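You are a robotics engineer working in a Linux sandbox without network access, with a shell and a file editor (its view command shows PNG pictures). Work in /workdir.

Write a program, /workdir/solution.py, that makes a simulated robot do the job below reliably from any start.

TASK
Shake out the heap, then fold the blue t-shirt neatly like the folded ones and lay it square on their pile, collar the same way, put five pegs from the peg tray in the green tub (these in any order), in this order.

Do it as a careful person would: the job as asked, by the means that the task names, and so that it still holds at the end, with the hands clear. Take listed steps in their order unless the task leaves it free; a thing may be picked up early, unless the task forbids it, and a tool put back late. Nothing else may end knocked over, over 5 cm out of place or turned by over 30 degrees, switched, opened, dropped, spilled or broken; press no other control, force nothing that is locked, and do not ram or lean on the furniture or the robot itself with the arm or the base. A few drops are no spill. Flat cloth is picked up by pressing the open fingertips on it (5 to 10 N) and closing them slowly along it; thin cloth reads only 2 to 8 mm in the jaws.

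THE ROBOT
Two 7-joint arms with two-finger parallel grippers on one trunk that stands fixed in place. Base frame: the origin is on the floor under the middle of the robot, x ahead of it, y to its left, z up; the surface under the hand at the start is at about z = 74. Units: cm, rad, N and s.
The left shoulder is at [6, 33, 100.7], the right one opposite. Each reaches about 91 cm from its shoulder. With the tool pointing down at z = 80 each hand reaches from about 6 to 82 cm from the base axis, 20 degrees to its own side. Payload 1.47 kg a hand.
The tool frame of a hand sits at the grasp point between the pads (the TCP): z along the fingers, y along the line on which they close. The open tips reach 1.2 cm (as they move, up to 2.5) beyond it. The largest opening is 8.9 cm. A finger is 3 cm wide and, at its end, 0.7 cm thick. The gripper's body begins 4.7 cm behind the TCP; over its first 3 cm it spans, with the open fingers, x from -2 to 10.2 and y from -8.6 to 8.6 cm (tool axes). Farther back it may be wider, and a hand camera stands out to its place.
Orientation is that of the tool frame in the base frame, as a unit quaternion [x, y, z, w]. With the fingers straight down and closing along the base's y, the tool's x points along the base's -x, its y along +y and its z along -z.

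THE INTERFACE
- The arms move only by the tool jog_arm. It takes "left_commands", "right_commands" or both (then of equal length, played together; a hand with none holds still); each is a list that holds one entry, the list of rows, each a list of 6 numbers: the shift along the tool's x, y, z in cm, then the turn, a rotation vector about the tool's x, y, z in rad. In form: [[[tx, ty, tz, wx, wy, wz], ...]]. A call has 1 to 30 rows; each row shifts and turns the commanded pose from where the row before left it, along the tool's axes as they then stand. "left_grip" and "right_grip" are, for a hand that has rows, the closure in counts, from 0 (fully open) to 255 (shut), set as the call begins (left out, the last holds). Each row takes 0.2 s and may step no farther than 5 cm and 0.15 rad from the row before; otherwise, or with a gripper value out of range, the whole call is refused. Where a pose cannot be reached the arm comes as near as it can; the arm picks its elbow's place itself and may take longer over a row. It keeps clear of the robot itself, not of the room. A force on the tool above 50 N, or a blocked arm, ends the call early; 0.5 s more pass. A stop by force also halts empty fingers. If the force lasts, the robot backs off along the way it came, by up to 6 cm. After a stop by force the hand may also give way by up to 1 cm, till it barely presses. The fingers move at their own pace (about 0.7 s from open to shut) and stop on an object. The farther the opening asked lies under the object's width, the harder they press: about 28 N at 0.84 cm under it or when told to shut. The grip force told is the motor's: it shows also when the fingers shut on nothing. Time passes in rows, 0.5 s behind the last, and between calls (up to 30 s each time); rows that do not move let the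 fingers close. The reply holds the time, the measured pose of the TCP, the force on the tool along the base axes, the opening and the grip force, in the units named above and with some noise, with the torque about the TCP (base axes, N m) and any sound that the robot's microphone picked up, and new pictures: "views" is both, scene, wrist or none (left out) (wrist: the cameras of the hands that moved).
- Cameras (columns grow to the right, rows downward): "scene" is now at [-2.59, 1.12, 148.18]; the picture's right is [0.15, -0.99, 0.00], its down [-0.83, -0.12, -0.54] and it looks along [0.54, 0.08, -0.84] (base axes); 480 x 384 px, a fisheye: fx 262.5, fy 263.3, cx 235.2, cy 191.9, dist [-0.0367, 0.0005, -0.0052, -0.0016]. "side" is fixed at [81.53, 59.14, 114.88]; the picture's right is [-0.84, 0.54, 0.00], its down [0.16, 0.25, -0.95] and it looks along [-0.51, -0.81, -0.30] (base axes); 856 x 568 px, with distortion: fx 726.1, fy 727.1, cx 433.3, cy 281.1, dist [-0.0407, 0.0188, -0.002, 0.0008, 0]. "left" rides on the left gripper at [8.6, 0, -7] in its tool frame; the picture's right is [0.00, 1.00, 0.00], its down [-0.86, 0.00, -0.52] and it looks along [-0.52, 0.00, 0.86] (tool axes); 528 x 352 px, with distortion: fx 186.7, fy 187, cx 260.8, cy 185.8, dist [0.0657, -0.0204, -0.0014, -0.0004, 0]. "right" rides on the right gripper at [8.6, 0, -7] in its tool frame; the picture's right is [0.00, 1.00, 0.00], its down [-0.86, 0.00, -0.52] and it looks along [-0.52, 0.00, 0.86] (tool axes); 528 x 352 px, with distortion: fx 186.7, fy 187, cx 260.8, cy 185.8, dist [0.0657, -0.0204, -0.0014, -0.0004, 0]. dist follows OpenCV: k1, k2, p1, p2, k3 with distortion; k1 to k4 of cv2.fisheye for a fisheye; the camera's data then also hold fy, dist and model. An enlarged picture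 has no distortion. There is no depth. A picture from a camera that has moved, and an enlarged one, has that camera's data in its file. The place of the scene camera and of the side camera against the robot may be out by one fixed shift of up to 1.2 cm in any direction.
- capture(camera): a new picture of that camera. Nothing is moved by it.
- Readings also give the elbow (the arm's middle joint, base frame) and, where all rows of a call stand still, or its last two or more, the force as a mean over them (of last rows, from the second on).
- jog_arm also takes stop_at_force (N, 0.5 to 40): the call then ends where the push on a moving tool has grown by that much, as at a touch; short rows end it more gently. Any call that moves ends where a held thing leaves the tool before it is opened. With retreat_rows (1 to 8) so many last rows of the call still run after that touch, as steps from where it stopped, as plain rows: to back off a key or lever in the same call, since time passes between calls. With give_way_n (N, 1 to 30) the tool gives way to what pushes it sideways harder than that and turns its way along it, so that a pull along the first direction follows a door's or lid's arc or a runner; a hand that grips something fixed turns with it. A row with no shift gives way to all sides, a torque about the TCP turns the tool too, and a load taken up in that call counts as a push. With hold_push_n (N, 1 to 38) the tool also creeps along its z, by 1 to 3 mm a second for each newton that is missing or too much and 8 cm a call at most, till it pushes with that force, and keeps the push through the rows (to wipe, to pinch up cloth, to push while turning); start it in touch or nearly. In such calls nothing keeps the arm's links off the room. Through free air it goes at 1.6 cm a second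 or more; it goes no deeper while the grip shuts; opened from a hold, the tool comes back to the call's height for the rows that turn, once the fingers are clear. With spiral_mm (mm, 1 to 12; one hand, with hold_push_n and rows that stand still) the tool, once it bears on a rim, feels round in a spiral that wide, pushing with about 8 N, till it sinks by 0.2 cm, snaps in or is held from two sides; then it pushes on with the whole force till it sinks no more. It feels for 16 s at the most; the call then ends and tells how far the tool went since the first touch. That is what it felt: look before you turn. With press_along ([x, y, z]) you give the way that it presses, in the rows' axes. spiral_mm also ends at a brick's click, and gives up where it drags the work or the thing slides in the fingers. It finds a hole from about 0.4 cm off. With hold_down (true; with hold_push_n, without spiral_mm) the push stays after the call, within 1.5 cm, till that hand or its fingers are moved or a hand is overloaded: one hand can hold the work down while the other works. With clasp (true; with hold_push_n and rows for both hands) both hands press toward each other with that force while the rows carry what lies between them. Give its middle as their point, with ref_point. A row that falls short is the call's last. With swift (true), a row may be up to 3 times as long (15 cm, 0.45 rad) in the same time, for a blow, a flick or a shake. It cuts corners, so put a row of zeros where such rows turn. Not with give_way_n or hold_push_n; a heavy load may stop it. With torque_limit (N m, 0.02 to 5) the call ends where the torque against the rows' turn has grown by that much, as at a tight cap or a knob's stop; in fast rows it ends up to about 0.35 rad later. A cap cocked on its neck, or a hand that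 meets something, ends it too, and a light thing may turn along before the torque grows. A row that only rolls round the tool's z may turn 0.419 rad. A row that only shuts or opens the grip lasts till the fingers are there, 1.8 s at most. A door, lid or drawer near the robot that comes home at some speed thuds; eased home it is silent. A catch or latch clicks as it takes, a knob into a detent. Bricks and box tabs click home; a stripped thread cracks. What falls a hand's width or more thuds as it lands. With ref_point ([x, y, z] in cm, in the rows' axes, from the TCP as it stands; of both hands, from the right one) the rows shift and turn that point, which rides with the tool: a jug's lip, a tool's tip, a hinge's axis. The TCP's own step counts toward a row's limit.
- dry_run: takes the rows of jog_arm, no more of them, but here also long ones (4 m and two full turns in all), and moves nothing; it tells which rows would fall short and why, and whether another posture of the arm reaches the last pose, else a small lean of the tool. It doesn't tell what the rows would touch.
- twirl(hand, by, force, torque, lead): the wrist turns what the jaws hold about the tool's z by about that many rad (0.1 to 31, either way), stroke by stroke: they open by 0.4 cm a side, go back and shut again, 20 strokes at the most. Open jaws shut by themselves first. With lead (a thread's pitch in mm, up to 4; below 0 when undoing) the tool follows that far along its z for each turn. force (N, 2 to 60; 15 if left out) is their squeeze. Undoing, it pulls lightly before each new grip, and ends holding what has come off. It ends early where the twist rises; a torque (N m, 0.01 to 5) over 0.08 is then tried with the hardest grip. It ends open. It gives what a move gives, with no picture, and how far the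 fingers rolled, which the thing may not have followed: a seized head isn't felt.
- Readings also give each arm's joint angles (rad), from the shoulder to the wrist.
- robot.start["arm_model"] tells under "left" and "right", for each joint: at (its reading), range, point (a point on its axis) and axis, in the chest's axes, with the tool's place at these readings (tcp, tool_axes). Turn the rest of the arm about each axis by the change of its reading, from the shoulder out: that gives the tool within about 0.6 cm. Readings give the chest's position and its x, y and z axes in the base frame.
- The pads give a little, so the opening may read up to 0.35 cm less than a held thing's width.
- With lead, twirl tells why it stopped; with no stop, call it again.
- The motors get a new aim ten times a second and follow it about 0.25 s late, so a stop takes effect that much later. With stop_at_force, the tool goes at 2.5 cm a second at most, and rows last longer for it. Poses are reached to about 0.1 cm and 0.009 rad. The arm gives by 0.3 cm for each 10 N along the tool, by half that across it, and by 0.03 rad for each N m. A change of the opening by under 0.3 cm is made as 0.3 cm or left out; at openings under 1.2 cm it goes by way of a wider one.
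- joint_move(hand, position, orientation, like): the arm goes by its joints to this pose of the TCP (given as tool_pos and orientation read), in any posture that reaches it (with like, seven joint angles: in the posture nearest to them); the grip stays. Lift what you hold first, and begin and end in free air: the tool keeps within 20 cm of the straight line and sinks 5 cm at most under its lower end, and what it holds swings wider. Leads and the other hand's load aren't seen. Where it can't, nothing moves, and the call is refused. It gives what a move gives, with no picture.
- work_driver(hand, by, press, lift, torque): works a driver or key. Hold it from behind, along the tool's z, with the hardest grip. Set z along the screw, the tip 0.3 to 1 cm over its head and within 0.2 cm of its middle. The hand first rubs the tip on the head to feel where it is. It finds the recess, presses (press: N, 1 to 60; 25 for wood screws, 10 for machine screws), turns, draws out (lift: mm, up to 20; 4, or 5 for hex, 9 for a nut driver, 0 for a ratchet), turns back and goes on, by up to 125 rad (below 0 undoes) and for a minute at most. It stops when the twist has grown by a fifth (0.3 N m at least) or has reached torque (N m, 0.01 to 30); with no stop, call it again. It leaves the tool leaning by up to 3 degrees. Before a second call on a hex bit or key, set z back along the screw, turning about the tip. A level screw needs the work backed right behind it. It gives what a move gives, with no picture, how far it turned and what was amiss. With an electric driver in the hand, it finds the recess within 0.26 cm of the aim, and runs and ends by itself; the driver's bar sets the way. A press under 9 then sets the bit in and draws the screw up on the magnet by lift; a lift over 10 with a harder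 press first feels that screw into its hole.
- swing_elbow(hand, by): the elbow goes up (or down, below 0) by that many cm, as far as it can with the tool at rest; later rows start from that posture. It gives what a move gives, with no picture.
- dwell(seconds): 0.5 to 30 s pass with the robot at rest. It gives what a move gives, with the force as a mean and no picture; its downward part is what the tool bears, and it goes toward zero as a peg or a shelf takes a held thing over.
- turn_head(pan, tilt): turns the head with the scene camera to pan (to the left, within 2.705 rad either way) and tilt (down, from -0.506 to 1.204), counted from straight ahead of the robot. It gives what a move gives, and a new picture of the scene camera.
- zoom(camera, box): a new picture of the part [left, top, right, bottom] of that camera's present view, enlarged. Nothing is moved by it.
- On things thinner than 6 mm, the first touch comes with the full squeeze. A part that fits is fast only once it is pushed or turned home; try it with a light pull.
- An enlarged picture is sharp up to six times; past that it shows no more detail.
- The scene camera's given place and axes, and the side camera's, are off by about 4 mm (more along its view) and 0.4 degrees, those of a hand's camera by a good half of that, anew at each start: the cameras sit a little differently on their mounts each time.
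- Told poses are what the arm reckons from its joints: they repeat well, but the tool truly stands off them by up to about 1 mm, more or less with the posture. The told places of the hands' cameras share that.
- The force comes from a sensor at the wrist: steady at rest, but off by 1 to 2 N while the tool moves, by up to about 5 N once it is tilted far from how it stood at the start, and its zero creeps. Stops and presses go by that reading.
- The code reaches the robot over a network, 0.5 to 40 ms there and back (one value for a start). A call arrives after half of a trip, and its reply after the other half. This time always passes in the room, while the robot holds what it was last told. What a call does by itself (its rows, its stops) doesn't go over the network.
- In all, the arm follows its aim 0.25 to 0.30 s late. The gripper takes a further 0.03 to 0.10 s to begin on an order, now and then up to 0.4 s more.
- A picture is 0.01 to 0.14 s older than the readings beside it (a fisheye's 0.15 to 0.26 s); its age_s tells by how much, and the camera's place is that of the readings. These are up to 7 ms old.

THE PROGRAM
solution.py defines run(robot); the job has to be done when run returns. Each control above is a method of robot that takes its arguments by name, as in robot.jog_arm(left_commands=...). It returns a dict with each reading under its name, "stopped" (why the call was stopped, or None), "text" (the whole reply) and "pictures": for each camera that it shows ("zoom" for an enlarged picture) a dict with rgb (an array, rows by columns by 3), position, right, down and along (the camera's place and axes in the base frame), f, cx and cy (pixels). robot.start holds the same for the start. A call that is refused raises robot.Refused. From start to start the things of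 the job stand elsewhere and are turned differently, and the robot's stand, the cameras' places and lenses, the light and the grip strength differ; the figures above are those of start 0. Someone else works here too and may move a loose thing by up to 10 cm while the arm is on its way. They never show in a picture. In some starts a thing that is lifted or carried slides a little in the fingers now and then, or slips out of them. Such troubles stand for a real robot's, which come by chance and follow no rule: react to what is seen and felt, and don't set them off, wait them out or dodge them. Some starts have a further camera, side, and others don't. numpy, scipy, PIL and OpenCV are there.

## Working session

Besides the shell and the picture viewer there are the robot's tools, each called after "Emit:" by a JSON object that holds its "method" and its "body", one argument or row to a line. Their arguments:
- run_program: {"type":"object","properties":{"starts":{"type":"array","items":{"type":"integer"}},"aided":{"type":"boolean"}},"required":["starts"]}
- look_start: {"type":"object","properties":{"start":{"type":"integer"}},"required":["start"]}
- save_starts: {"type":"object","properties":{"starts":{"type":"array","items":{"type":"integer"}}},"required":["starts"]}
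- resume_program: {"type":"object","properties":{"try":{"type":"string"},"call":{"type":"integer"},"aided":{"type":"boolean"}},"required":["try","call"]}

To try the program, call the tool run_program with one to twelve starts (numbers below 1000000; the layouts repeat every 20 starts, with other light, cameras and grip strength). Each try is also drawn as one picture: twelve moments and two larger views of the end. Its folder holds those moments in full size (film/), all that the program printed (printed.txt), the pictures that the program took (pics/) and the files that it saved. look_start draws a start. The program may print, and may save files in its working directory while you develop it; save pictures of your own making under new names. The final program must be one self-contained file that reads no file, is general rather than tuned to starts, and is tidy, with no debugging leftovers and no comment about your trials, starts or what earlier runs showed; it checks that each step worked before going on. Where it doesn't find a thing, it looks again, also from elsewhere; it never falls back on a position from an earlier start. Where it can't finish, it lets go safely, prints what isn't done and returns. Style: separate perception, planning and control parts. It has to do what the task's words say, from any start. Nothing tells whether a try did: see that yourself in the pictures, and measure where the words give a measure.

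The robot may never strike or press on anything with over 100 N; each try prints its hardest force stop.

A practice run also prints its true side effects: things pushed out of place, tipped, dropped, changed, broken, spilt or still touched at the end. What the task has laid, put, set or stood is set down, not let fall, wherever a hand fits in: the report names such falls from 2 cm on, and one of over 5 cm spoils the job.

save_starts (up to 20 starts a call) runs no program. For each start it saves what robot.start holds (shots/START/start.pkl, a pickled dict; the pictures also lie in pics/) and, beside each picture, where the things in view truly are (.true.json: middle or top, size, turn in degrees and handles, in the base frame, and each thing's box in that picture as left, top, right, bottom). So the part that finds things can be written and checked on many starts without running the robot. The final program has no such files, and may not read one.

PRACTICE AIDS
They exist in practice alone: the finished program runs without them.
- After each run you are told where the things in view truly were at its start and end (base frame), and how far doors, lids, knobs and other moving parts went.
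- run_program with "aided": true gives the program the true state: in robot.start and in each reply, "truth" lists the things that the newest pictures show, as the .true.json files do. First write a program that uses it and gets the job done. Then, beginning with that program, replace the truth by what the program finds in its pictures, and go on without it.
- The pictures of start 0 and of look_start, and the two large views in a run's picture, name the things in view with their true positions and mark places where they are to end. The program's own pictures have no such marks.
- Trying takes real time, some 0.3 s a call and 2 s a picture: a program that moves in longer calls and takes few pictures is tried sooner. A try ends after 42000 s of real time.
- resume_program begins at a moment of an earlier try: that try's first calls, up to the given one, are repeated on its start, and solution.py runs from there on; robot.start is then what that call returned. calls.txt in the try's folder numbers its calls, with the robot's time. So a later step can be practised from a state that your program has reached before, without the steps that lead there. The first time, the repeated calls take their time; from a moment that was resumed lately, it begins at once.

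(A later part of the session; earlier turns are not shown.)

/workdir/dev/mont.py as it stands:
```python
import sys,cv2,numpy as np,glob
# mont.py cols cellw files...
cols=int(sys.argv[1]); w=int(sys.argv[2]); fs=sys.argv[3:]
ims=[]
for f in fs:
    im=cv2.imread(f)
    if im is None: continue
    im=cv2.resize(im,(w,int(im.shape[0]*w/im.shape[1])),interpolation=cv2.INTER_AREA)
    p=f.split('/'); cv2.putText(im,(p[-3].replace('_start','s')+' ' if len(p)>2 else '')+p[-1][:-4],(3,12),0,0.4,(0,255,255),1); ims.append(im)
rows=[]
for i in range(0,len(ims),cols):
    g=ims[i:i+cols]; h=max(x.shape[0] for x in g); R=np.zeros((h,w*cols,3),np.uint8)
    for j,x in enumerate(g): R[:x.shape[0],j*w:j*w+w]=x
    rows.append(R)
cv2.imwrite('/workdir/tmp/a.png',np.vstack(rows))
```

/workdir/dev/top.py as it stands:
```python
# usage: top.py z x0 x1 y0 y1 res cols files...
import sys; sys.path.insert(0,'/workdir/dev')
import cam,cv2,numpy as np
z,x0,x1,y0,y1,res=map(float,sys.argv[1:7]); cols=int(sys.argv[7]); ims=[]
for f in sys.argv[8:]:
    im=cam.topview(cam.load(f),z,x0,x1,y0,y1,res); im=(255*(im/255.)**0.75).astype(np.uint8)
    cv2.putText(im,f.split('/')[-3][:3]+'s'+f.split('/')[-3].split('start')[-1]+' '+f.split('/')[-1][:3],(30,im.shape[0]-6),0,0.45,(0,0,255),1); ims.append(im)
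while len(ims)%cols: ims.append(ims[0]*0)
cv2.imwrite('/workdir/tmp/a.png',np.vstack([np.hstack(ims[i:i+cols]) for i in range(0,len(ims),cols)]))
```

Emit:
{"method": "resume_program", "body": {
  "try": "021_start13",
  "call": 94,
  "aided": true
}}

```text
start 13: the program crashed; ended at 311 s after 78 calls; force stops 0; side effects: ts linen was pushed out of place; ts shirt is still touched; picture: runs/027_start13/film.png
truly, at the start (base frame, cm): blue t-shirt middle [54.7, 9.7, 78.4], its own corners (two of the hem, then the upper outer ends) [[45.2, 8.8, 74.5], [55.7, 11.5, 74.2], [46.7, -3.0, 75.1], [47.7, 15.7, 74.1]], the middle of its top edge [65.6, 6.5, 74.5], 12% lying open; peg middle [40.9, -22.3, 75.3], turned 77.0 degrees; tub top [57.7, -32.7, 74.4], turned -94.0 degrees; peg middle [38.1, -29.9, 75.3], turned 78.0 degrees; peg middle [37.7, -38.0, 75.3], turned 80.0 degrees; peg middle [37.9, -34.0, 75.3], turned 71.0 degrees; peg middle [40.7, -26.4, 75.3], turned 70.0 degrees; peg tray middle [38.9, -30.1, 74.6], turned 75.0 degrees; green tub middle [57.7, -32.7, 77.0], turned -94.0 degrees
truly, at the end (base frame, cm): blue t-shirt middle [45.8, 16.1, 102.0], its own corners (two of the hem, then the upper outer ends) [[46.8, 14.6, 85.1], [39.4, 24.1, 80.7], [38.5, 21.6, 97.0], [44.5, 13.5, 97.3]], the middle of its top edge [48.9, 14.4, 86.5], 8% lying open; peg middle [42.0, -23.1, 75.3], turned 84.0 degrees; tub top [57.8, -33.1, 74.4], turned -94.0 degrees; peg middle [38.2, -29.9, 75.3], turned 78.0 degrees; peg middle [37.7, -38.0, 75.3], turned 80.0 degrees; peg middle [37.9, -34.0, 75.3], turned 71.0 degrees; peg middle [40.7, -26.4, 75.3], turned 70.0 degrees; folded t-shirt middle [44.0, 43.0, 77.4],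 turned -88.0 degrees; folded t-shirt middle [45.2, 43.3, 75.4], turned -89.0 degrees; linen tray middle [44.4, 43.0, 74.6], turned -89.0 degrees
Traceback (most recent call last):
  File "solution.py", line 571, in run
    S.P=edges(A,75); S.set(S.u); carry(A,S,pile)
                                 ~~~~~^^^^^^^^^^
  File "solution.py", line 581, in carry
    A.move(on(far+1,top+L+3),step=3); A.still(SIDE,rows=3); A.note('above'); A.view=Picture(A.call('turn_head',pan=0.45,tilt=0.8)['pictures']['scene']); A.capture('side')
    ~~~~~~^^^^^^^^^^^^^^^^^^^^^^^^^^
  File "solution.py", line 351, in move
    raise Trouble("a place was out of reach")
<run_path>.Trouble: a place was out of reach
```

```bash
cd /workdir; cut -c1-260 runs/027_start13/log.txt | grep -v "^      hem"; ls runs/027_start13/pics;  python3 dev/top.py 74.8 14 96 -30 44 0.22 4 runs/027_start13/pics/*zoom.png
```

```text
[21.7  2.4] [1.  0.1] 66.2
{'left': 22.505461406522564, 'right': -23.224584420851244} {'left': np.float64(-0.1873944110822243), 'right': np.float64(0.36132561722491124)} [(np.float64(0.29), np.float64(8.932648063461983)), (np.float64(0.5700000000000001), np.float64(3.654801160738735))]
tilt {'left': (np.float64(-0.12), [-0.21, -0.97, 0.07]), 'right': (np.float64(0.18), [0.42, -0.9, -0.07])}
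[6 187.0s 24] pressed L [83.8 30.2 74.4] 4.4 [-1.   0.9  5.8] R [ 87.9 -15.4  74.9] 4.35 [-2.  -1.5  4.5] j1j3 [-0.  0.] [0.1 0.2]
[7 189.4s 53] shut L [83.9 29.9 74.5] 0.24 [ 0.2 -1.3  6.9] R [ 88.  -15.2  74.9] 0.24 [-1.8  0.3  6.9] j1j3 [-0.  0.] [0.1 0.2]
w -1.0 1.42
w -0.5 2.26
w 0.0 3.94
[14 198.9s 164] apex L [56.1 27.6 97.4] 0.24 [ 0.4 -4.3 -0.7] R [ 59.9 -17.6  97.4] 0.24 [-0.6  4.8 -0.1] j1j3 [-0.1  0.2] [0.1 0.2]
[16 202.6s 217] folded L [31.8 25.8 79.1] 0.24 [ 0.7 -9.3 -0.6] R [ 35.7 -19.8  79. ] 0.24 [-0.6  9.6 -0.3] j1j3 [0.2 0.1] [0.2 0.2]
err {'left': np.float64(-4.425423288261541), 'right': np.float64(-4.573718206031899)}
[23 214.5s 345] crossed L [ 42.  48. 102.] 2.37 [ 0.2  0.3 -0.3] R [ 42.1 -32.  102.1] 2.32 [-0.2  0.2 -0.1] j1j3 [-0.1 -0.2] [-0.  0.]
[21.1  0.9] [1.  0.1] 31.41 [(2, 15.0, 17.6), (4, 20.1, 21.1), (6, 22.9, 24.5), (8, 25.3, 26.3), (12, 31.0, 29.5), (16, 35.4, 28.6), (20, 34.3, 27.3), (25, 30.0, 25.3), (30, 22.3, 25.4), (34, 0.0, 0.0)]
far 29.25 24.41 near 8.7 25.66 -50.41
tilt {'left': (np.float64(0.34), [-0.62, -0.78, -0.07]), 'right': (np.float64(0.07), [0.08, -0.99, -0.07])}
[28 222.2s 382] pressed L [ 31.8 -23.9  74.9] 4.51 [-0.8  1.7  5.9] R [ 52.5 -20.8  75.6] 4.4 [0.2 2.5 6.7] j1j3 [0.6 0.6] [0.1 0.1]
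[29 226.0s 474] shut L [ 31.4 -24.   75.3] 0.35 [-3.3  0.   6.1] R [ 52.3 -20.9  74.7] 0.4 [-0.6  0.9  7.3] j1j3 [0.6 0.6] [0.1 0.1]
[30 232.4s 608] folded L [30.3 -3.6 77.3] 0.32 [ 0.1 -0.2  0.4] R [51.1 -4.1 76.7] 0.4 [-0.5 -0.1  0.9] j1j3 [-0.8  1.4] [0.4 0.2]
profile [(7.0, 14.6), (9.0, 14.5), (11.0, 14.5), (13.0, 14.5), (15.0, 14.5), (17.0, 14.5), (19.0, 14.4), (21.0, 14.4), (23.0, 14.3), (25.0, 14.2), (27.0, 13.9), (29.0, 13.4), (20.0, 14.0)]
err {'left': np.float64(0.4206551060314849), 'right': np.float64(-0.05268413926394005)}
[37 242.9s 719] side right L [ 42.  48. 102.] 2.32 [ 0.1  0.3 -0.1] R [ 42. -32. 102.] 2.4 [-0.3  0.1  0. ] j1j3 [-0.1 -0.2] [0. 0.]
[21.1  0.9] [1.  0.1] 31.41 [(2, 15.7, 13.4), (4, 19.8, 14.3), (6, 22.6, 14.3), (8, 25.4, 14.3), (12, 30.6, 14.4), (16, 33.8, 14.6), (20, 31.7, 14.6), (25, 27.6, 14.6), (30, 20.0, 13.9), (34, 0.0, 0.0)]
far 27.21 25.97 near 11.16 27.5 54.37
tilt {'right': (np.float64(-0.22), [0.8, -0.59, 0.07]), 'left': (np.float64(-0.07), [0.08, -0.99, 0.07])}
[42 249.9s 770] pressed L [45.9 29.  74. ] 4.35 [0.  1.1 4.9] R [29.8 29.4 74.9] 4.45 [-2.  -1.7  6.6] j1j3 [0. 0.] [0.8 0.5]
[43 253.1s 845] shut L [46.  28.9 74.1] 0.35 [ 0.1 -1.3  7.3] R [30.1 29.3 75. ] 0.24 [ 0.4 -1.5  7.1] j1j3 [0. 0.] [0.8 0.5]
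[44 258.3s 942] folded L [47.9  9.2 77.1] 0.35 [-1.  -0.1  0. ] R [31.6  5.3 77.6] 0.24 [0.5 0.  0.6] j1j3 [0.3 0.2] [-0.7  1.4]
profile [(7.0, 14.0), (9.0, 14.1), (11.0, 14.2), (13.0, 14.2), (15.0, 14.3), (17.0, 14.3), (19.0, 14.2), (21.0, 13.8), (23.0, 13.6), (25.0, 13.6), (27.0, 13.8), (29.0, 14.0), (20.0, 14.0)]
err {'right': np.float64(0.10919760453996323), 'left': np.float64(-0.12767845063101863)}
[51 269.7s 1052] side left L [ 42.  48. 102.] 2.37 [ 0.2  0.1 -0.4] R [ 42. -32. 102.] 2.32 [ 0.  -0.1 -0.3] j1j3 [-0.1 -0.2] [0. 0.]
[21.1  0.9] [1.  0.1] 31.41 [(2, 13.6, 12.7), (4, 13.9, 13.6), (6, 14.1, 13.6), (8, 14.2, 13.5), (12, 14.3, 13.6), (16, 14.4, 13.8), (20, 14.3, 13.8), (25, 13.8, 13.6), (30, 14.3, 12.8), (34, 0.0, 0.0)]
[56 276.9s 1062] rim L [51.1 37.7 74.6] 0.48 [-0.1  2.2  0.5] R [ 42. -32. 102.] 2.32 [-0.4  0.4 -0.1] j1j3 [-0. -0.] [0. 0.]
[57 279.2s 1067] slid L [44.7 26.3 74.6] 0.48 [2.7 4.5 1.1] R [ 42. -32. 102.] 2.32 [-0.4  0.3 -0.1] j1j3 [0.2 0.1] [0. 0.]
{'left': 12.019282471665253, 'right': -10.095468641167049} {'left': np.float64(30.888007021617543), 'right': np.float64(30.229786278807186)}
tilt {'left': (np.float64(0.07), [0.99, 0.08, -0.07]), 'right': (np.float64(-0.07), [-0.99, -0.08, 0.07])}
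[66 295.7s 1124] pressed L [49.4 15.4 74.2] 6.53 [0.  0.  2.2] R [50.6 -6.7 74.2] 6.53 [-0.1  0.2  2.8] j1j3 [ 0.7 -0.5] [0.3 0.3]
[67 298.7s 1226] shut L [49.5 15.3 74.7] 0.8 [ 1.  -0.5  7.3] R [50.7 -6.6 74.8] 0.83 [-1.   0.9  7.4] j1j3 [ 0.7 -0.5] [0.3 0.3]
[68 302.7s 1320] hang L [ 36.6  14.2 112.2] 0.72 [ 0.  -0.5 -0.9] R [ 38.4  -7.9 112.8] 0.83 [-0.1  1.  -0.8] j1j3 [ 1.  -0.5] [0.3 0.3]
   SHORT [('left', array([ 63.2,  55.7, 112.5,   1.6,   0. ,   0. ]), array([ 40.6,  20.8, 112.3]), [0.693, 0.201, -0.452, 1.288, -3.053, -1.655, -1.237]), ('right', array([ 63.9,  33.6, 112.5,  -1.5,   0. ,   0. ]), array([ 43. ,  -0.5, 112.7]), [0.325, 0.11,
   SHORT [('left', array([ 63.2,  55.7, 112.5,   1.6,   0. ,   0. ]), array([ 42. ,  23.4, 112.6]), [0.628, 0.206, -0.476, 1.271, -3.044, -1.651, -1.325]), ('right', array([ 63.9,  33.6, 112.5,  -1.5,   0. ,   0. ]), array([ 46. ,   4.3, 113.3]), [0.445, 0.375
   SHORT [('left', array([ 63.2,  55.7, 112.5,   1.6,   0. ,   0. ]), array([ 42.8,  25. , 112.8]), [0.489, 0.213, -0.361, 1.243, -3.065, -1.655, -1.353]), ('right', array([ 63.9,  33.6, 112.5,  -1.5,   0. ,   0. ]), array([ 47.3,   6.6, 114. ]), [0.51, 0.475,
   SHORT [('left', array([ 63.2,  55.7, 112.5,   1.6,   0. ,   0. ]), array([ 43.6,  26.6, 113. ]), [0.449, 0.218, -0.377, 1.227, -3.053, -1.649, -1.407]), ('right', array([ 63.9,  33.6, 112.5,  -1.5,   0. ,   0. ]), array([ 48.6,   8.6, 114.3]), [0.541, 0.51,
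120_scene.json
120_scene.png
121_zoom.json
121_zoom.png
135_zoom.json
135_zoom.png
138_zoom.json
138_zoom.png
146_zoom.json
146_zoom.png
154_zoom.json
154_zoom.png
162_zoom.json
162_zoom.png
170_zoom.json
170_zoom.png
178_zoom.json
178_zoom.png
188_scene.json
188_scene.png
189_zoom.json
189_zoom.png
197_scene.json
197_scene.png
198_side.json
198_side.png
```

View /workdir/tmp/a.png

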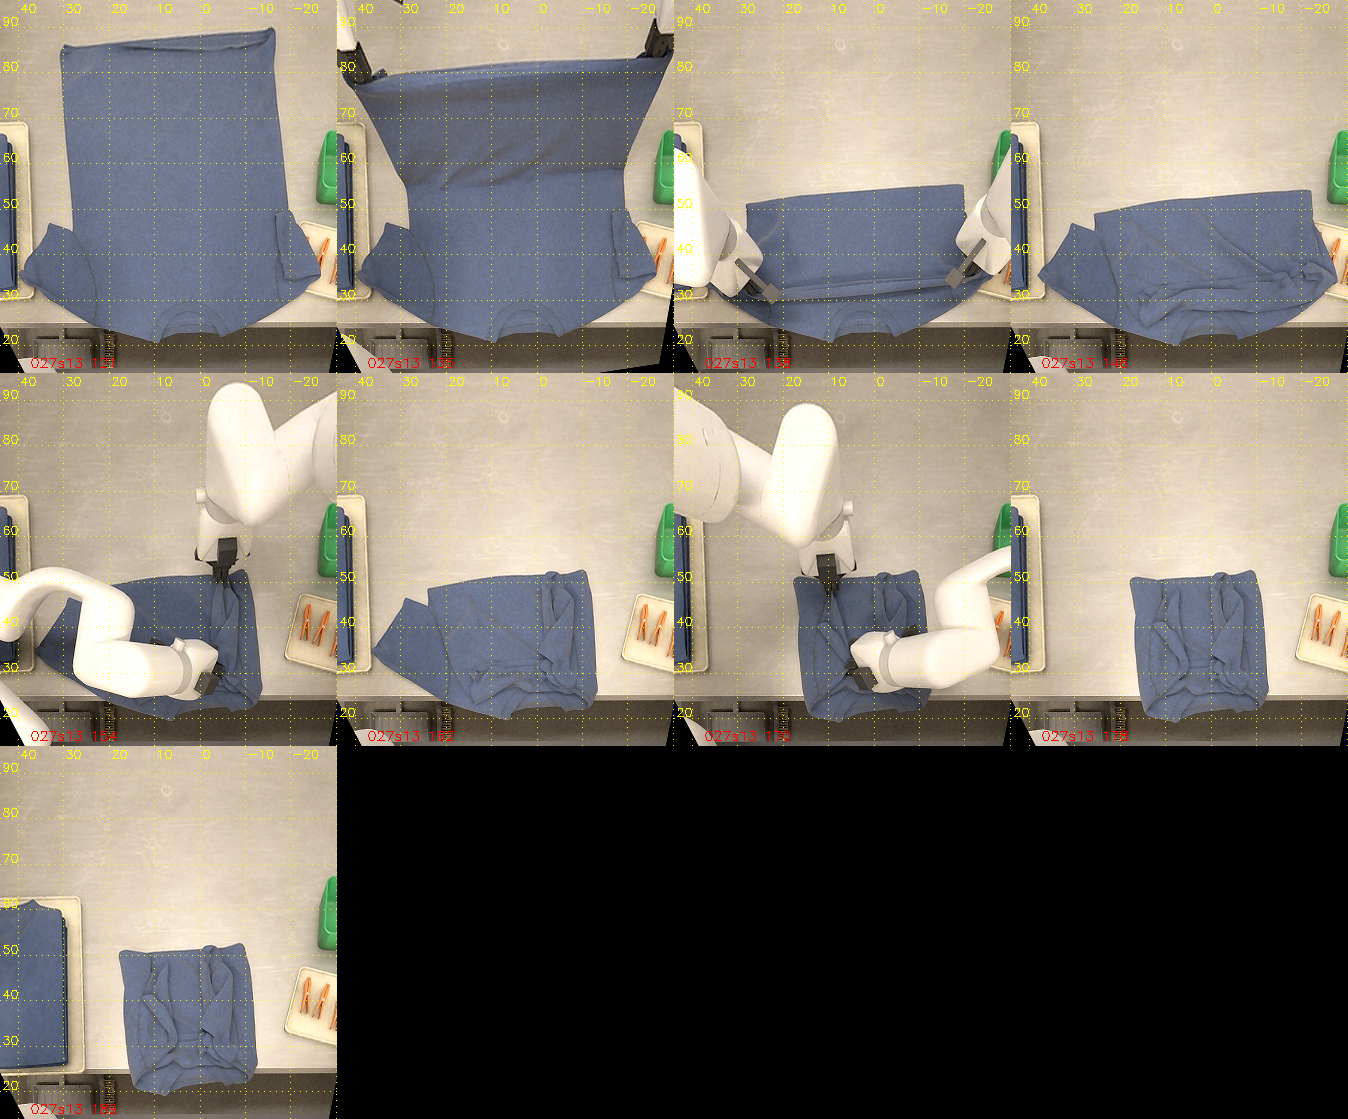

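```bash
cd /workdir; grep "^      hem" runs/027_start13/log.txt | sed -n '3,5p;10,20p'; python3 - <<'EOF'
import cv2,numpy as np
a=cv2.imread('/workdir/runs/027_start13/pics/197_scene.png'); b=cv2.imread('/workdir/runs/027_start13/pics/198_side.png'); c=cv2.imread('/workdir/runs/027_start13/pics/189_zoom.png')
a=cv2.resize(a,None,fx=568/384,fy=568/384); c=cv2.resize(c,None,fx=568/c.shape[0],fy=568/c.shape[0])
cv2.imwrite('/workdir/tmp/a.png',np.hstack([c[:568],a[:568,100:600],b[:,150:750]]))
EOF
```

```text
      hem [[60.3, -15.3, 96.3], [57.6, 25.5, 96.3]] slv [[35.0, 37.8, 76.2], [35.2, -20.0, 77.0]] neck [24.8, 2.8, 72.4] open 0.54 top 99.0
      hem [[35.5, -17.6, 78.6], [31.3, 22.7, 78.4]] slv [[35.0, 37.8, 76.3], [34.6, -20.3, 76.2]] neck [24.9, 2.8, 72.2] open 0.47 top 80.6
      hem [[36.5, -18.6, 78.7], [31.8, 14.8, 76.3]] slv [[34.8, 36.1, 76.1], [33.5, -22.4, 75.9]] neck [24.9, 0.9, 71.1] open 0.46 top 80.1
      hem [[31.7, -2.0, 75.6], [30.9, 13.6, 76.3]] slv [[34.4, 35.0, 75.2], [32.0, -4.1, 77.5]] neck [25.2, 0.2, 69.8] open 0.35 top 80.4
      hem [[31.6, -1.1, 75.6], [30.6, 14.9, 76.3]] slv [[34.6, 35.3, 75.1], [31.9, -3.3, 77.6]] neck [24.9, 1.1, 69.9] open 0.34 top 80.4
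      hem [[31.6, -1.2, 75.6], [30.4, 12.4, 76.0]] slv [[37.9, 8.0, 78.9], [31.9, -3.3, 77.5]] neck [24.3, 1.0, 70.0] open 0.24 top 80.4
      hem [[31.7, -1.4, 75.7], [30.4, 12.4, 76.1]] slv [[38.6, 8.1, 78.1], [31.7, -3.6, 77.6]] neck [24.3, 1.0, 70.1] open 0.24 top 80.4
      hem [[31.7, -1.4, 75.7], [30.4, 12.4, 76.1]] slv [[38.6, 8.1, 78.1], [31.7, -3.6, 77.6]] neck [24.3, 1.0, 70.1] open 0.24 top 80.4
      hem [[31.7, -1.4, 75.7], [30.4, 12.4, 76.1]] slv [[38.6, 8.1, 78.1], [31.7, -3.6, 77.6]] neck [24.3, 1.0, 70.1] open 0.24 top 80.4
      hem [[31.7, -1.4, 75.7], [30.5, 12.4, 76.1]] slv [[38.8, 8.1, 77.9], [31.8, -3.6, 77.6]] neck [24.2, 1.0, 70.1] open 0.24 top 80.4
      hem [[34.0, -1.3, 75.7], [32.8, 12.5, 76.1]] slv [[41.0, 8.4, 77.9], [34.3, -3.5, 77.6]] neck [24.8, 1.0, 72.3] open 0.23 top 80.4
      hem [[35.5, 0.2, 83.3], [30.5, 12.8, 80.7]] slv [[30.4, 9.8, 96.2], [34.1, -3.0, 95.4]] neck [37.2, 0.4, 85.2] open 0.08 top 116.6
```

View /workdir/tmp/a.png

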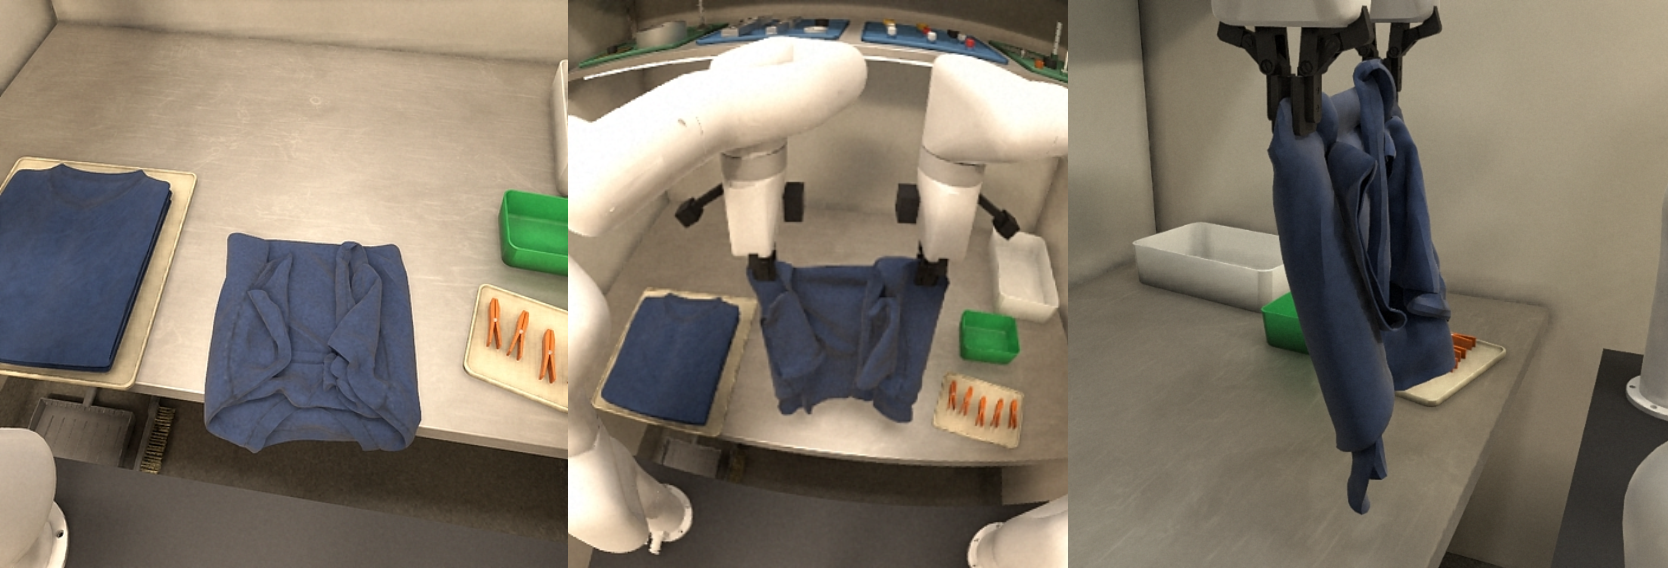

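```bash
cd /workdir; python3 dev/mont.py 3 560 runs/027_start13/pics/1{35,38,46}_zoom.png
```

```text
(no output)
```

View /workdir/tmp/a.png

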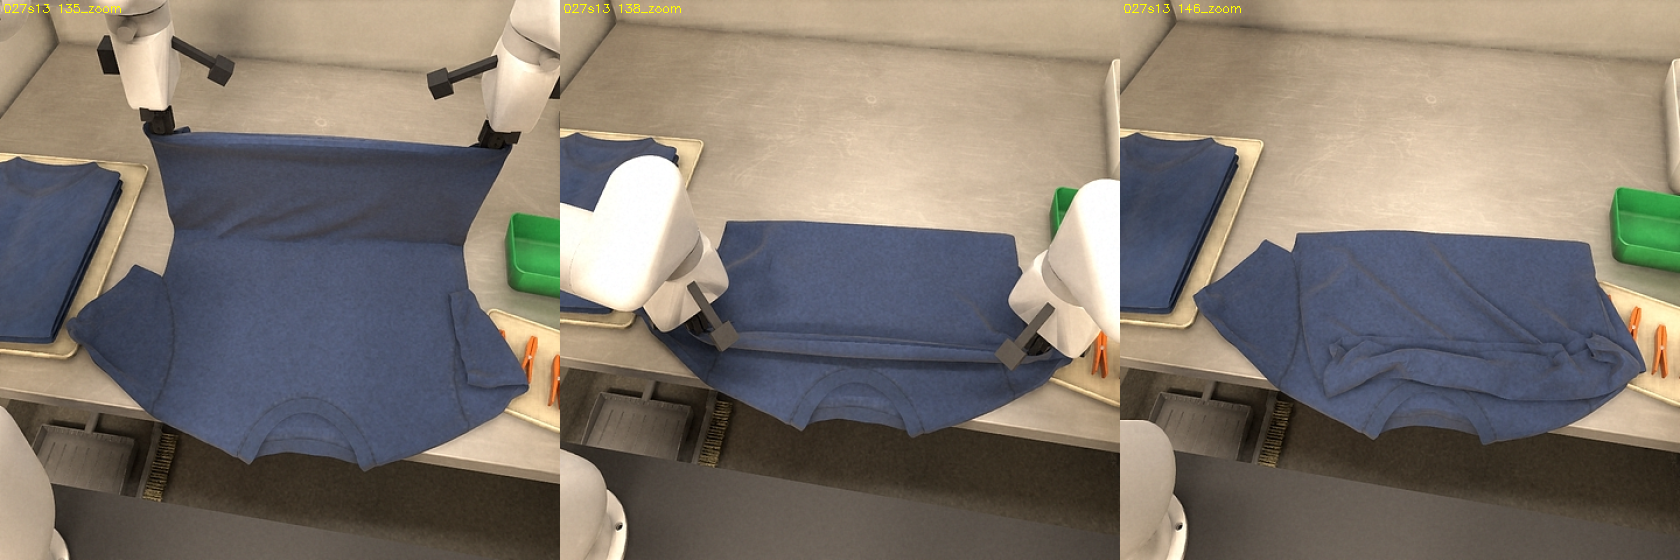

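```bash
cd /workdir; ls dev; cat dev/e2lib.py | head -120; cat dev/e2.py
```

```text
base0.py
cam.py
camc.py
e10.py
e11.py
e12.py
e13.py
e15.py
e16.py
e17.py
e18.py
e19.py
e2.py
e2lib.py
e3.py
e4.py
e5.py
e6.py
e7.py
e8.py
e9.py
elib.py
elib2.py
kin.py
lib1.py
mk.sh
mont.py
off.py
outl.py
src
top.py
def table_pts(cam,y0,y1,z=74.8):
    m=blue(cam.rgb); v,u=np.nonzero(m); P=cam.on_z(np.c_[u,v].astype(float),z)
    ok=(P[:,1]>y0)&(P[:,1]<y1)&(P[:,0]<110)&(P[:,0]>10); m2=np.zeros_like(m); m2[v[ok],u[ok]]=True
    m2=biggest(m2); v,u=np.nonzero(m2); return cam.on_z(np.c_[u,v].astype(float),z)
def hang_low(A,h):
    cam=A.cap(); p,_=A.pose(h); m=blue(cam.rgb); v,u=np.nonzero(m); d=cam.ray(np.c_[u,v].astype(float))
    P=cam.p+d*((p[0]-cam.p[0])/d[:,0])[:,None]
    ok=(np.abs(P[:,1]-p[1])<20)&(P[:,2]<p[2]); m2=np.zeros_like(m); m2[v[ok],u[ok]]=True; m2=biggest(m2)
    P=P[m2[v,u]]; return P[np.argmin(P[:,2])]
def up_tool(h,z,p):
    az=np.arctan2(p[1]-33*SIDE[h],p[0]-6); return tool(az,np.clip((z-105)/45,0,1)*1.6+np.clip((z-155)/20,0,1)*0.4)
def shake(A,h,amp=7,n=2):
    p,R=A.pose(h); way=[]
    for i in range(n): way+=[{h:(p-V(0,0,amp),R)},{h:(p,R)}]
    A.go(*way,step=14,swift=True)
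def table_pts(cam,y0,y1,z=74.8):
    m=blue(cam.rgb); v,u=np.nonzero(m); P=cam.on_z(np.c_[u,v].astype(float),z)
    ok=(P[:,1]>y0)&(P[:,1]<y1)&(P[:,0]<110)&(P[:,0]>10); m2=np.zeros_like(m); m2[v[ok],u[ok]]=True
    m2=biggest(m2); v,u=np.nonzero(m2); return cam.on_z(np.c_[u,v].astype(float),z)
def hang_low(A,h):
    cam=A.cap(); p,_=A.pose(h); m=blue(cam.rgb); v,u=np.nonzero(m); d=cam.ray(np.c_[u,v].astype(float))
    P=cam.p+d*((p[0]-cam.p[0])/d[:,0])[:,None]
    ok=(np.abs(P[:,1]-p[1])<20)&(P[:,2]<p[2]); m2=np.zeros_like(m); m2[v[ok],u[ok]]=True; m2=biggest(m2)
    P=P[m2[v,u]]; return P[np.argmin(P[:,2])]
def up_tool(h,z,p):
    az=np.arctan2(p[1]-33*SIDE[h],p[0]-6); return tool(az,np.clip((z-105)/45,0,1)*1.6+np.clip((z-155)/20,0,1)*0.4)
def shake(A,h,amp=7,n=2):
    p,R=A.pose(h); way=[]
    for i in range(n): way+=[{h:(p-V(0,0,amp),R)},{h:(p,R)}]
    A.go(*way,step=14,swift=True)
def run(robot):
    A=Arms(robot)
    for h in SIDE:
        K=Kin(robot.start,h); p=V(42,42 if h=='left' else -28,108); q,e=K.ik(p,tool(0),[0,-0.2,0,1.8,0,1.5,0])
        if h=='left':
            p0,R0=A.pose(h); A.go({h:(V(45,30,108),R0)})
        A.jmove(h,p,tool(0),q); print(h,q,e,A.last[h+'_joint angles'],A.last[h+'_elbow']); A.log('park')
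    cam=A.head(0.15,0.8); yc=A.truth()['centre'][1]
    z=A.zoom_on(cam,[[30,yc+30,74],[30,yc-30,74],[85,yc,74]])
    P=table_pts(z,yc-22,yc+22); c=P.mean(0); P=P[P[:,0]<c[0]+2]; d=np.linalg.norm(P-c,axis=1); tip=P[np.argmax(d)]; u=(tip-c)/d.max()
    g=tip-2.5*u; yaw=np.arctan2(u[1],u[0]); yaw=(yaw+np.pi/2)%np.pi-np.pi/2; print('tip',tip,u,yaw)
    A.go({'left':(V(g[0],g[1],100),tool(yaw))})
    A.pinch(left=(g[:2],tool(yaw)))
    h='left'
    for k in range(2):
        s=SIDE[h]; o=OTHER[h]; xy=V(46,yc-s*8)
        p,R=A.pose(h)
        A.go({h:(p+V(0,0,12),R)},{h:(V(*xy,125),up_tool(h,125,xy))},{h:(V(*xy,150),up_tool(h,150,xy))},{h:(V(*xy,172),up_tool(h,172,xy))}) if k==0 else None
        A.log('lifted'); print(A.last[h+'_joint angles'],A.last[h+'_elbow'])
        A.cap(); shake(A,h,9,3); A.log('shaken')
        low=hang_low(A,h); p,R=A.pose(h); L=p[2]-low[2]; print('low',low,L); A.log('hang')
        try: A.cap('side')
        except robot.Refused: pass
        z0=TABLE+L+1; e=xy+V(0,s*22)
        A.go({h:(V(*xy,min(z0,172)),up_tool(h,min(z0,172),xy))},{h:(V(*e,z0-24),up_tool(h,z0-24,e)),'step':3})
        z=A.zoom_on(cam,[[28,yc+30,74],[28,yc-30,74],[75,yc,74]]); A.log('laid')
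        P=table_pts(z,yc-26,yc+26); P=P[P[:,0]<62]; tip=P[np.argmin(s*P[:,1])]; near=P[np.linalg.norm(P-tip,axis=1)<4.5]; g=near.mean(0); print('tip',tip,g)
        Rg=tool(s*np.pi/2*0.0)
        A.go({o:(V(g[0],g[1]-s*4,95),Rg)})
        A.pinch(**{o:(g[:2]-V(0,s*1.5),Rg)})
        po,_=A.pose(o); e1=V(46,yc+s*22); e2=V(46,yc-s*18)
        A.go({o:(po+V(0,0,10),Rg)},{h:(V(*e1,135),up_tool(h,135,e1)),o:(V(*e2,135),up_tool(o,135,e2))},views='both'); A.log('both')
        if k==0:
            A.grip(**{h:0}); A.log('released'); xy=V(46,yc+s*8); pk=V(42,42,108)
            A.go({h:(V(42,45,125),tool(0,0.5)),o:(V(*e2,150),up_tool(o,150,e2))},{h:(pk,tool(0)),o:(V(*xy,172),up_tool(o,172,xy))})
        h=o
    e1=V(46,yc+30); e2=V(46,yc-30)
    A.go({'left':(V(*e1,140),up_tool('left',140,e1)),'right':(V(*e2,140),up_tool('right',140,e2))},views='both'); A.log('apart')
```

```bash
cd /workdir; for r in 005_start0 005_start5 005_start13 005_start17 006_start13 013_start13; do echo $r $(ls runs/$r/pics/*.png | xargs -n1 basename | tr '\n' ' '); done; cat dev/e8.py
```

```text
005_start0 000_left.png 000_right.png 000_scene.png 000_side.png 005_scene.png 006_zoom.png 011_left.png 014_scene.png 016_scene.png 017_side.png 020_zoom.png 024_right.png 026_left.png 026_right.png 026_scene.png 030_scene.png 033_scene.png 034_side.png 036_zoom.png 041_left.png 043_left.png 043_right.png 043_scene.png 044_left.png 044_right.png 044_scene.png
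005_start5 000_left.png 000_right.png 000_scene.png 000_side.png 005_scene.png 006_zoom.png 011_left.png 015_scene.png 017_scene.png 018_side.png 020_zoom.png 025_right.png 027_left.png 027_right.png 027_scene.png 030_scene.png 033_scene.png 034_side.png 036_zoom.png 041_left.png 043_left.png 043_right.png 043_scene.png 044_left.png 044_right.png 044_scene.png
005_start13 000_left.png 000_right.png 000_scene.png 000_side.png 005_scene.png 006_zoom.png 011_left.png 015_scene.png 017_scene.png 018_side.png 020_zoom.png 025_right.png 027_left.png 027_right.png 027_scene.png 030_scene.png 033_scene.png 034_side.png 036_zoom.png 041_left.png 043_left.png 043_right.png 043_scene.png 044_left.png 044_right.png 044_scene.png
005_start17 000_left.png 000_right.png 000_scene.png 000_side.png 005_scene.png 006_zoom.png 010_left.png 014_scene.png 016_scene.png 017_side.png 019_zoom.png 024_right.png 026_left.png 026_right.png 026_scene.png 029_scene.png 032_scene.png 033_side.png 035_zoom.png 040_left.png 042_left.png 042_right.png 042_scene.png 043_left.png 043_right.png 043_scene.png
006_start13 046_left.png 046_right.png 046_scene.png 047_scene.png 048_zoom.png 050_zoom.png 054_left.png 054_scene.png 057_left.png 063_zoom.png 064_side.png 066_zoom.png 070_zoom.png
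013_start13 074_zoom.png 077_scene.png 088_zoom.png 090_scene.png 092_zoom.png 102_zoom.png 103_zoom.png
def shirt_outline(A,y0,y1,z=74.6):
    pic=A.zoom([[20,y1,74],[20,y0,74],[95,(y0+y1)/2,74]]); pl=Plan(pic,z,(12,100,y0,y1)); m=patches(blue_mask(pl.rgb))[0]
    return pl.outline(m)
def park(A):
    A.move({h:A.shifted(h,z=max(0,88-A.aims[h][2])) for h in SIDE},{'left':aim((42,48),102),'right':aim((42,-32),102)})
def run(robot):
    A=Arms(robot); A.aims={'left':aim((45,45),102),'right':aim((42,-30),102)}
    for h in SIDE: A.take_posture(h,A.aims[h])
    A.view=A.capture('scene'); d=np.radians
    C={'left':vec(34.3,26.8),'right':vec(42.9,-19.9)}; v=unit(C['left']-C['right']); u=-leftward(v); a0=bearing(u)
    T={h:aim(C[h]+1.3*unit(u-SIDE[h]*v),74.2,a0-SIDE[h]*d(135)) for h in SIDE}
    T['right']=aim(C['right']+2.4*v+1.0*u,74.2,a0+d(90))
    A.move({h:T[h]+vec(0,0,18,0,0,0) for h in SIDE})
    A.pinch(T)
    if min(A.opening(h) for h in SIDE)<0.1: return
    yc=8; w=21
    def both(x,z,yaw,l=0,**k): return dict({h:aim((x,yc+SIDE[h]*w),z,-SIDE[h]*d(yaw),l) for h in SIDE},**k)
    A.move({h:A.shifted(h,z=8) for h in SIDE},both(46,110,90),both(44,143,90)); A.note('up')
    for w in (22,22.7,23.4):
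        A.move(both(44,143,90)); A.note('apart')
        if abs(A.force('left')[1]-A.force('right')[1])>2.5: break
    A.move(both(52,149,90),both(42,140,90),both(52,149,90),both(42,143,90),both(42,143,90),both(42,143,90),step=14,swift=True); A.note('shaken')
    A.zoom([[44,45,145],[44,-25,145],[44,10,74]])
    if not A.move(both(23,143,90)): return
    A.note('front'); A.capture('scene')
    if not A.move(both(24,137,90),both(80,84,60,0.3),both(86,77,45,0.3),step=3.5): return
    A.note('laid')
    P=shirt_outline(A,-28,40); log('xmin',P[:,0].min())
    for h in SIDE:
        s=SIDE[h]; e=w; f=14.3; e2=2*f-e
        A.move({h:aim((85,yc+s*(e-3)),82,-s*d(20),0.3)},{h:aim((83.5,yc+s*f),83,0,0.3)},{h:aim((82.5,yc+s*(e2+2)),80,s*d(30),0.3)},{h:aim((82.5,yc+s*e2),76.8,s*d(45),0.3)},step=2.5)
        A.note('folded'); A.still([h],jaws=4)
        A.move({h:A.shifted(h,z=9)},{h:aim((60,yc+s*36),98)})
    park(A); A.note('far pair')
    P=shirt_outline(A,-28,40); top=P[:,0].min(); nk=P[P[:,0]<top+4]; y0=(nk[:,1].max()+nk[:,1].min())/2; log('top',top,'y0',y0)
    A.zoom([[20,yc+32,74],[20,yc-32,74],[55,yc,74]])
```

```bash
cd /workdir; fs=""; for s in 0 5 13 17; do P=runs/005_start$s/pics; fs="$fs $(ls $P/*zoom.png | sed -n 1p) $(ls $P/*side.png | sed -n 2p) $(ls $P/*zoom.png | sed -n 2p) $(ls $P/*side.png | sed -n 3p) $(ls $P/*zoom.png | sed -n 3p) $(ls $P/*scene.png | tail -1)"; done; python3 dev/mont.py 6 300 $fs
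```

```text
(no output)
```

View /workdir/tmp/a.png

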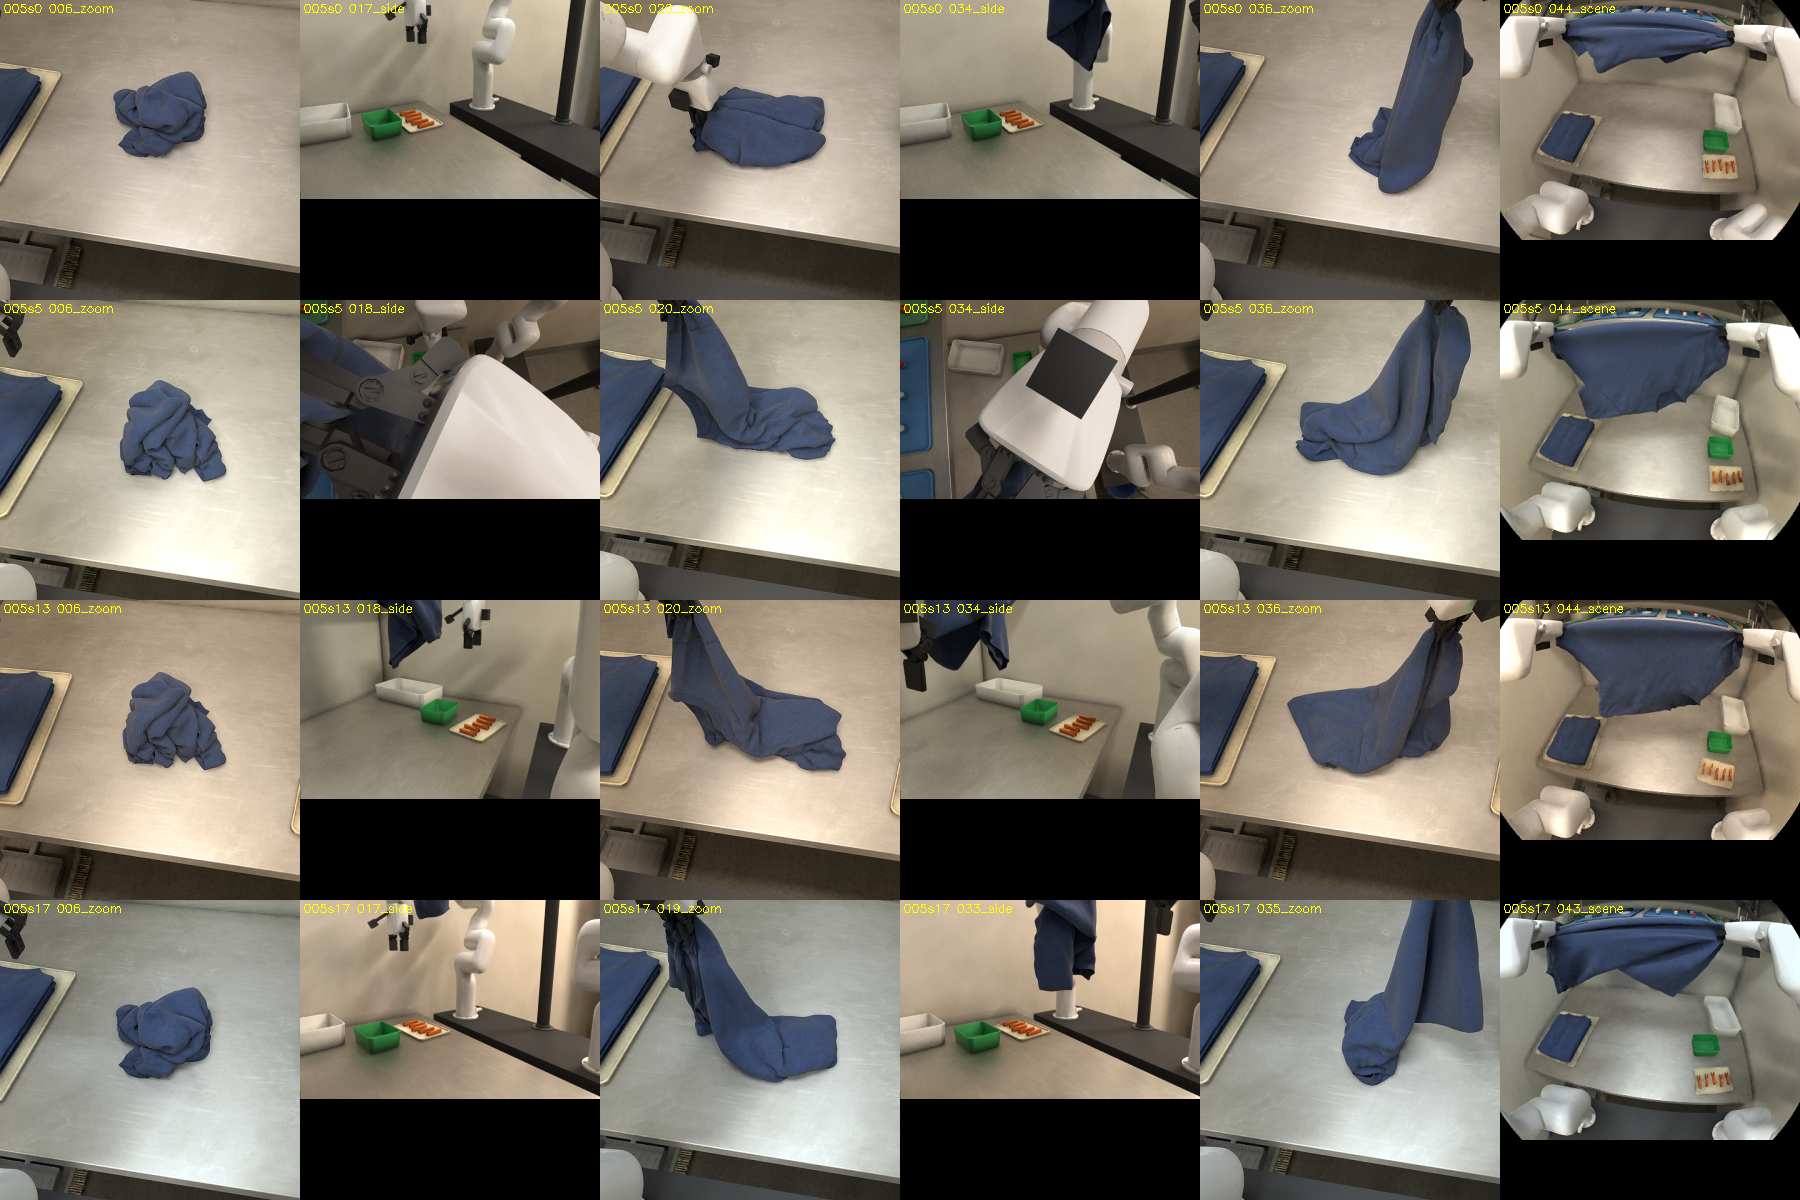

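```bash
cd /workdir; cat dev/e3.py; python3 dev/mont.py 4 420 runs/006_start13/pics/0{47_scene,48_zoom,50_zoom,54_scene,63_zoom,66_zoom,70_zoom}.png runs/013_start13/pics/0{74_zoom,77_scene,88_zoom,90_scene,92_zoom}.png
```

```text
def run(robot):
    A=Arms(robot); yc=10
    cam=A.cap()
    A.zoom_on(cam,[[46,45,145],[46,-25,145],[46,10,92]])
    A.go({'left':(V(64,38,118),tool(0,0.7)),'right':(V(64,-18,118),tool(0,0.7))},{'left':(V(36,38,86),tool(0,0.3)),'right':(V(36,-18,86),tool(0,0.3))}); A.log('laid')
    z=A.zoom_on(cam,[[25,yc+38,74],[25,yc-38,74],[90,yc,74]])
    A.go({'left':(V(36,30,80),tool(0,0.2))}); A.grip(left=0)
    t=A.truth(); g=V(*t['own_corners'][2][:2]); c=V(*t['centre'][:2]); u=(c-g)/np.linalg.norm(c-g); g=g+1.5*u
    A.go({'left':(V(36,30,92),tool(0))},{'left':(V(*g,90),tool(0,0.2))},views='both'); A.log('above')
    A.pinch(left=(g,tool(0,0.2)))
    A.go({'left':(V(*g,90),tool(0,0.2))},{'left':(V(46,yc+24,142),tool(-0.2,1.3)),'right':(V(46,yc-24,142),tool(0.2,1.3))}); A.log('up')
    for w in (28,30,31.5):
        A.go({'left':(V(46,yc+w,142),None),'right':(V(46,yc-w,142),None)}); A.log('apart')
        if abs(A.last['left_force'][1])>2.5: break
    w=w-0.5
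    A.zoom_on(cam,[[46,45,145],[46,-25,145],[46,10,78]])
    try: A.cap('side')
    except robot.Refused: pass
    def both(x,z,l,**k): return dict({'left':(V(x,yc+w,z),tool(0,l)),'right':(V(x,yc-w,z),tool(0,l))},**k)
    A.go(both(34,138,1.1),both(32,126,0.7),both(76,86,0.7),both(78,80,0.7)); A.log('laid')
    z=A.zoom_on(cam,[[25,yc+38,74],[25,yc-38,74],[90,yc,74]])
    A.grip(left=0,right=0)
    A.go(both(78,92,0.7),{'left':(V(45,45,105),tool(0)),'right':(V(42,-30,105),tool(0))}); A.log('free')
    z=A.zoom_on(cam,[[25,yc+38,74],[25,yc-38,74],[90,yc,74]])
```

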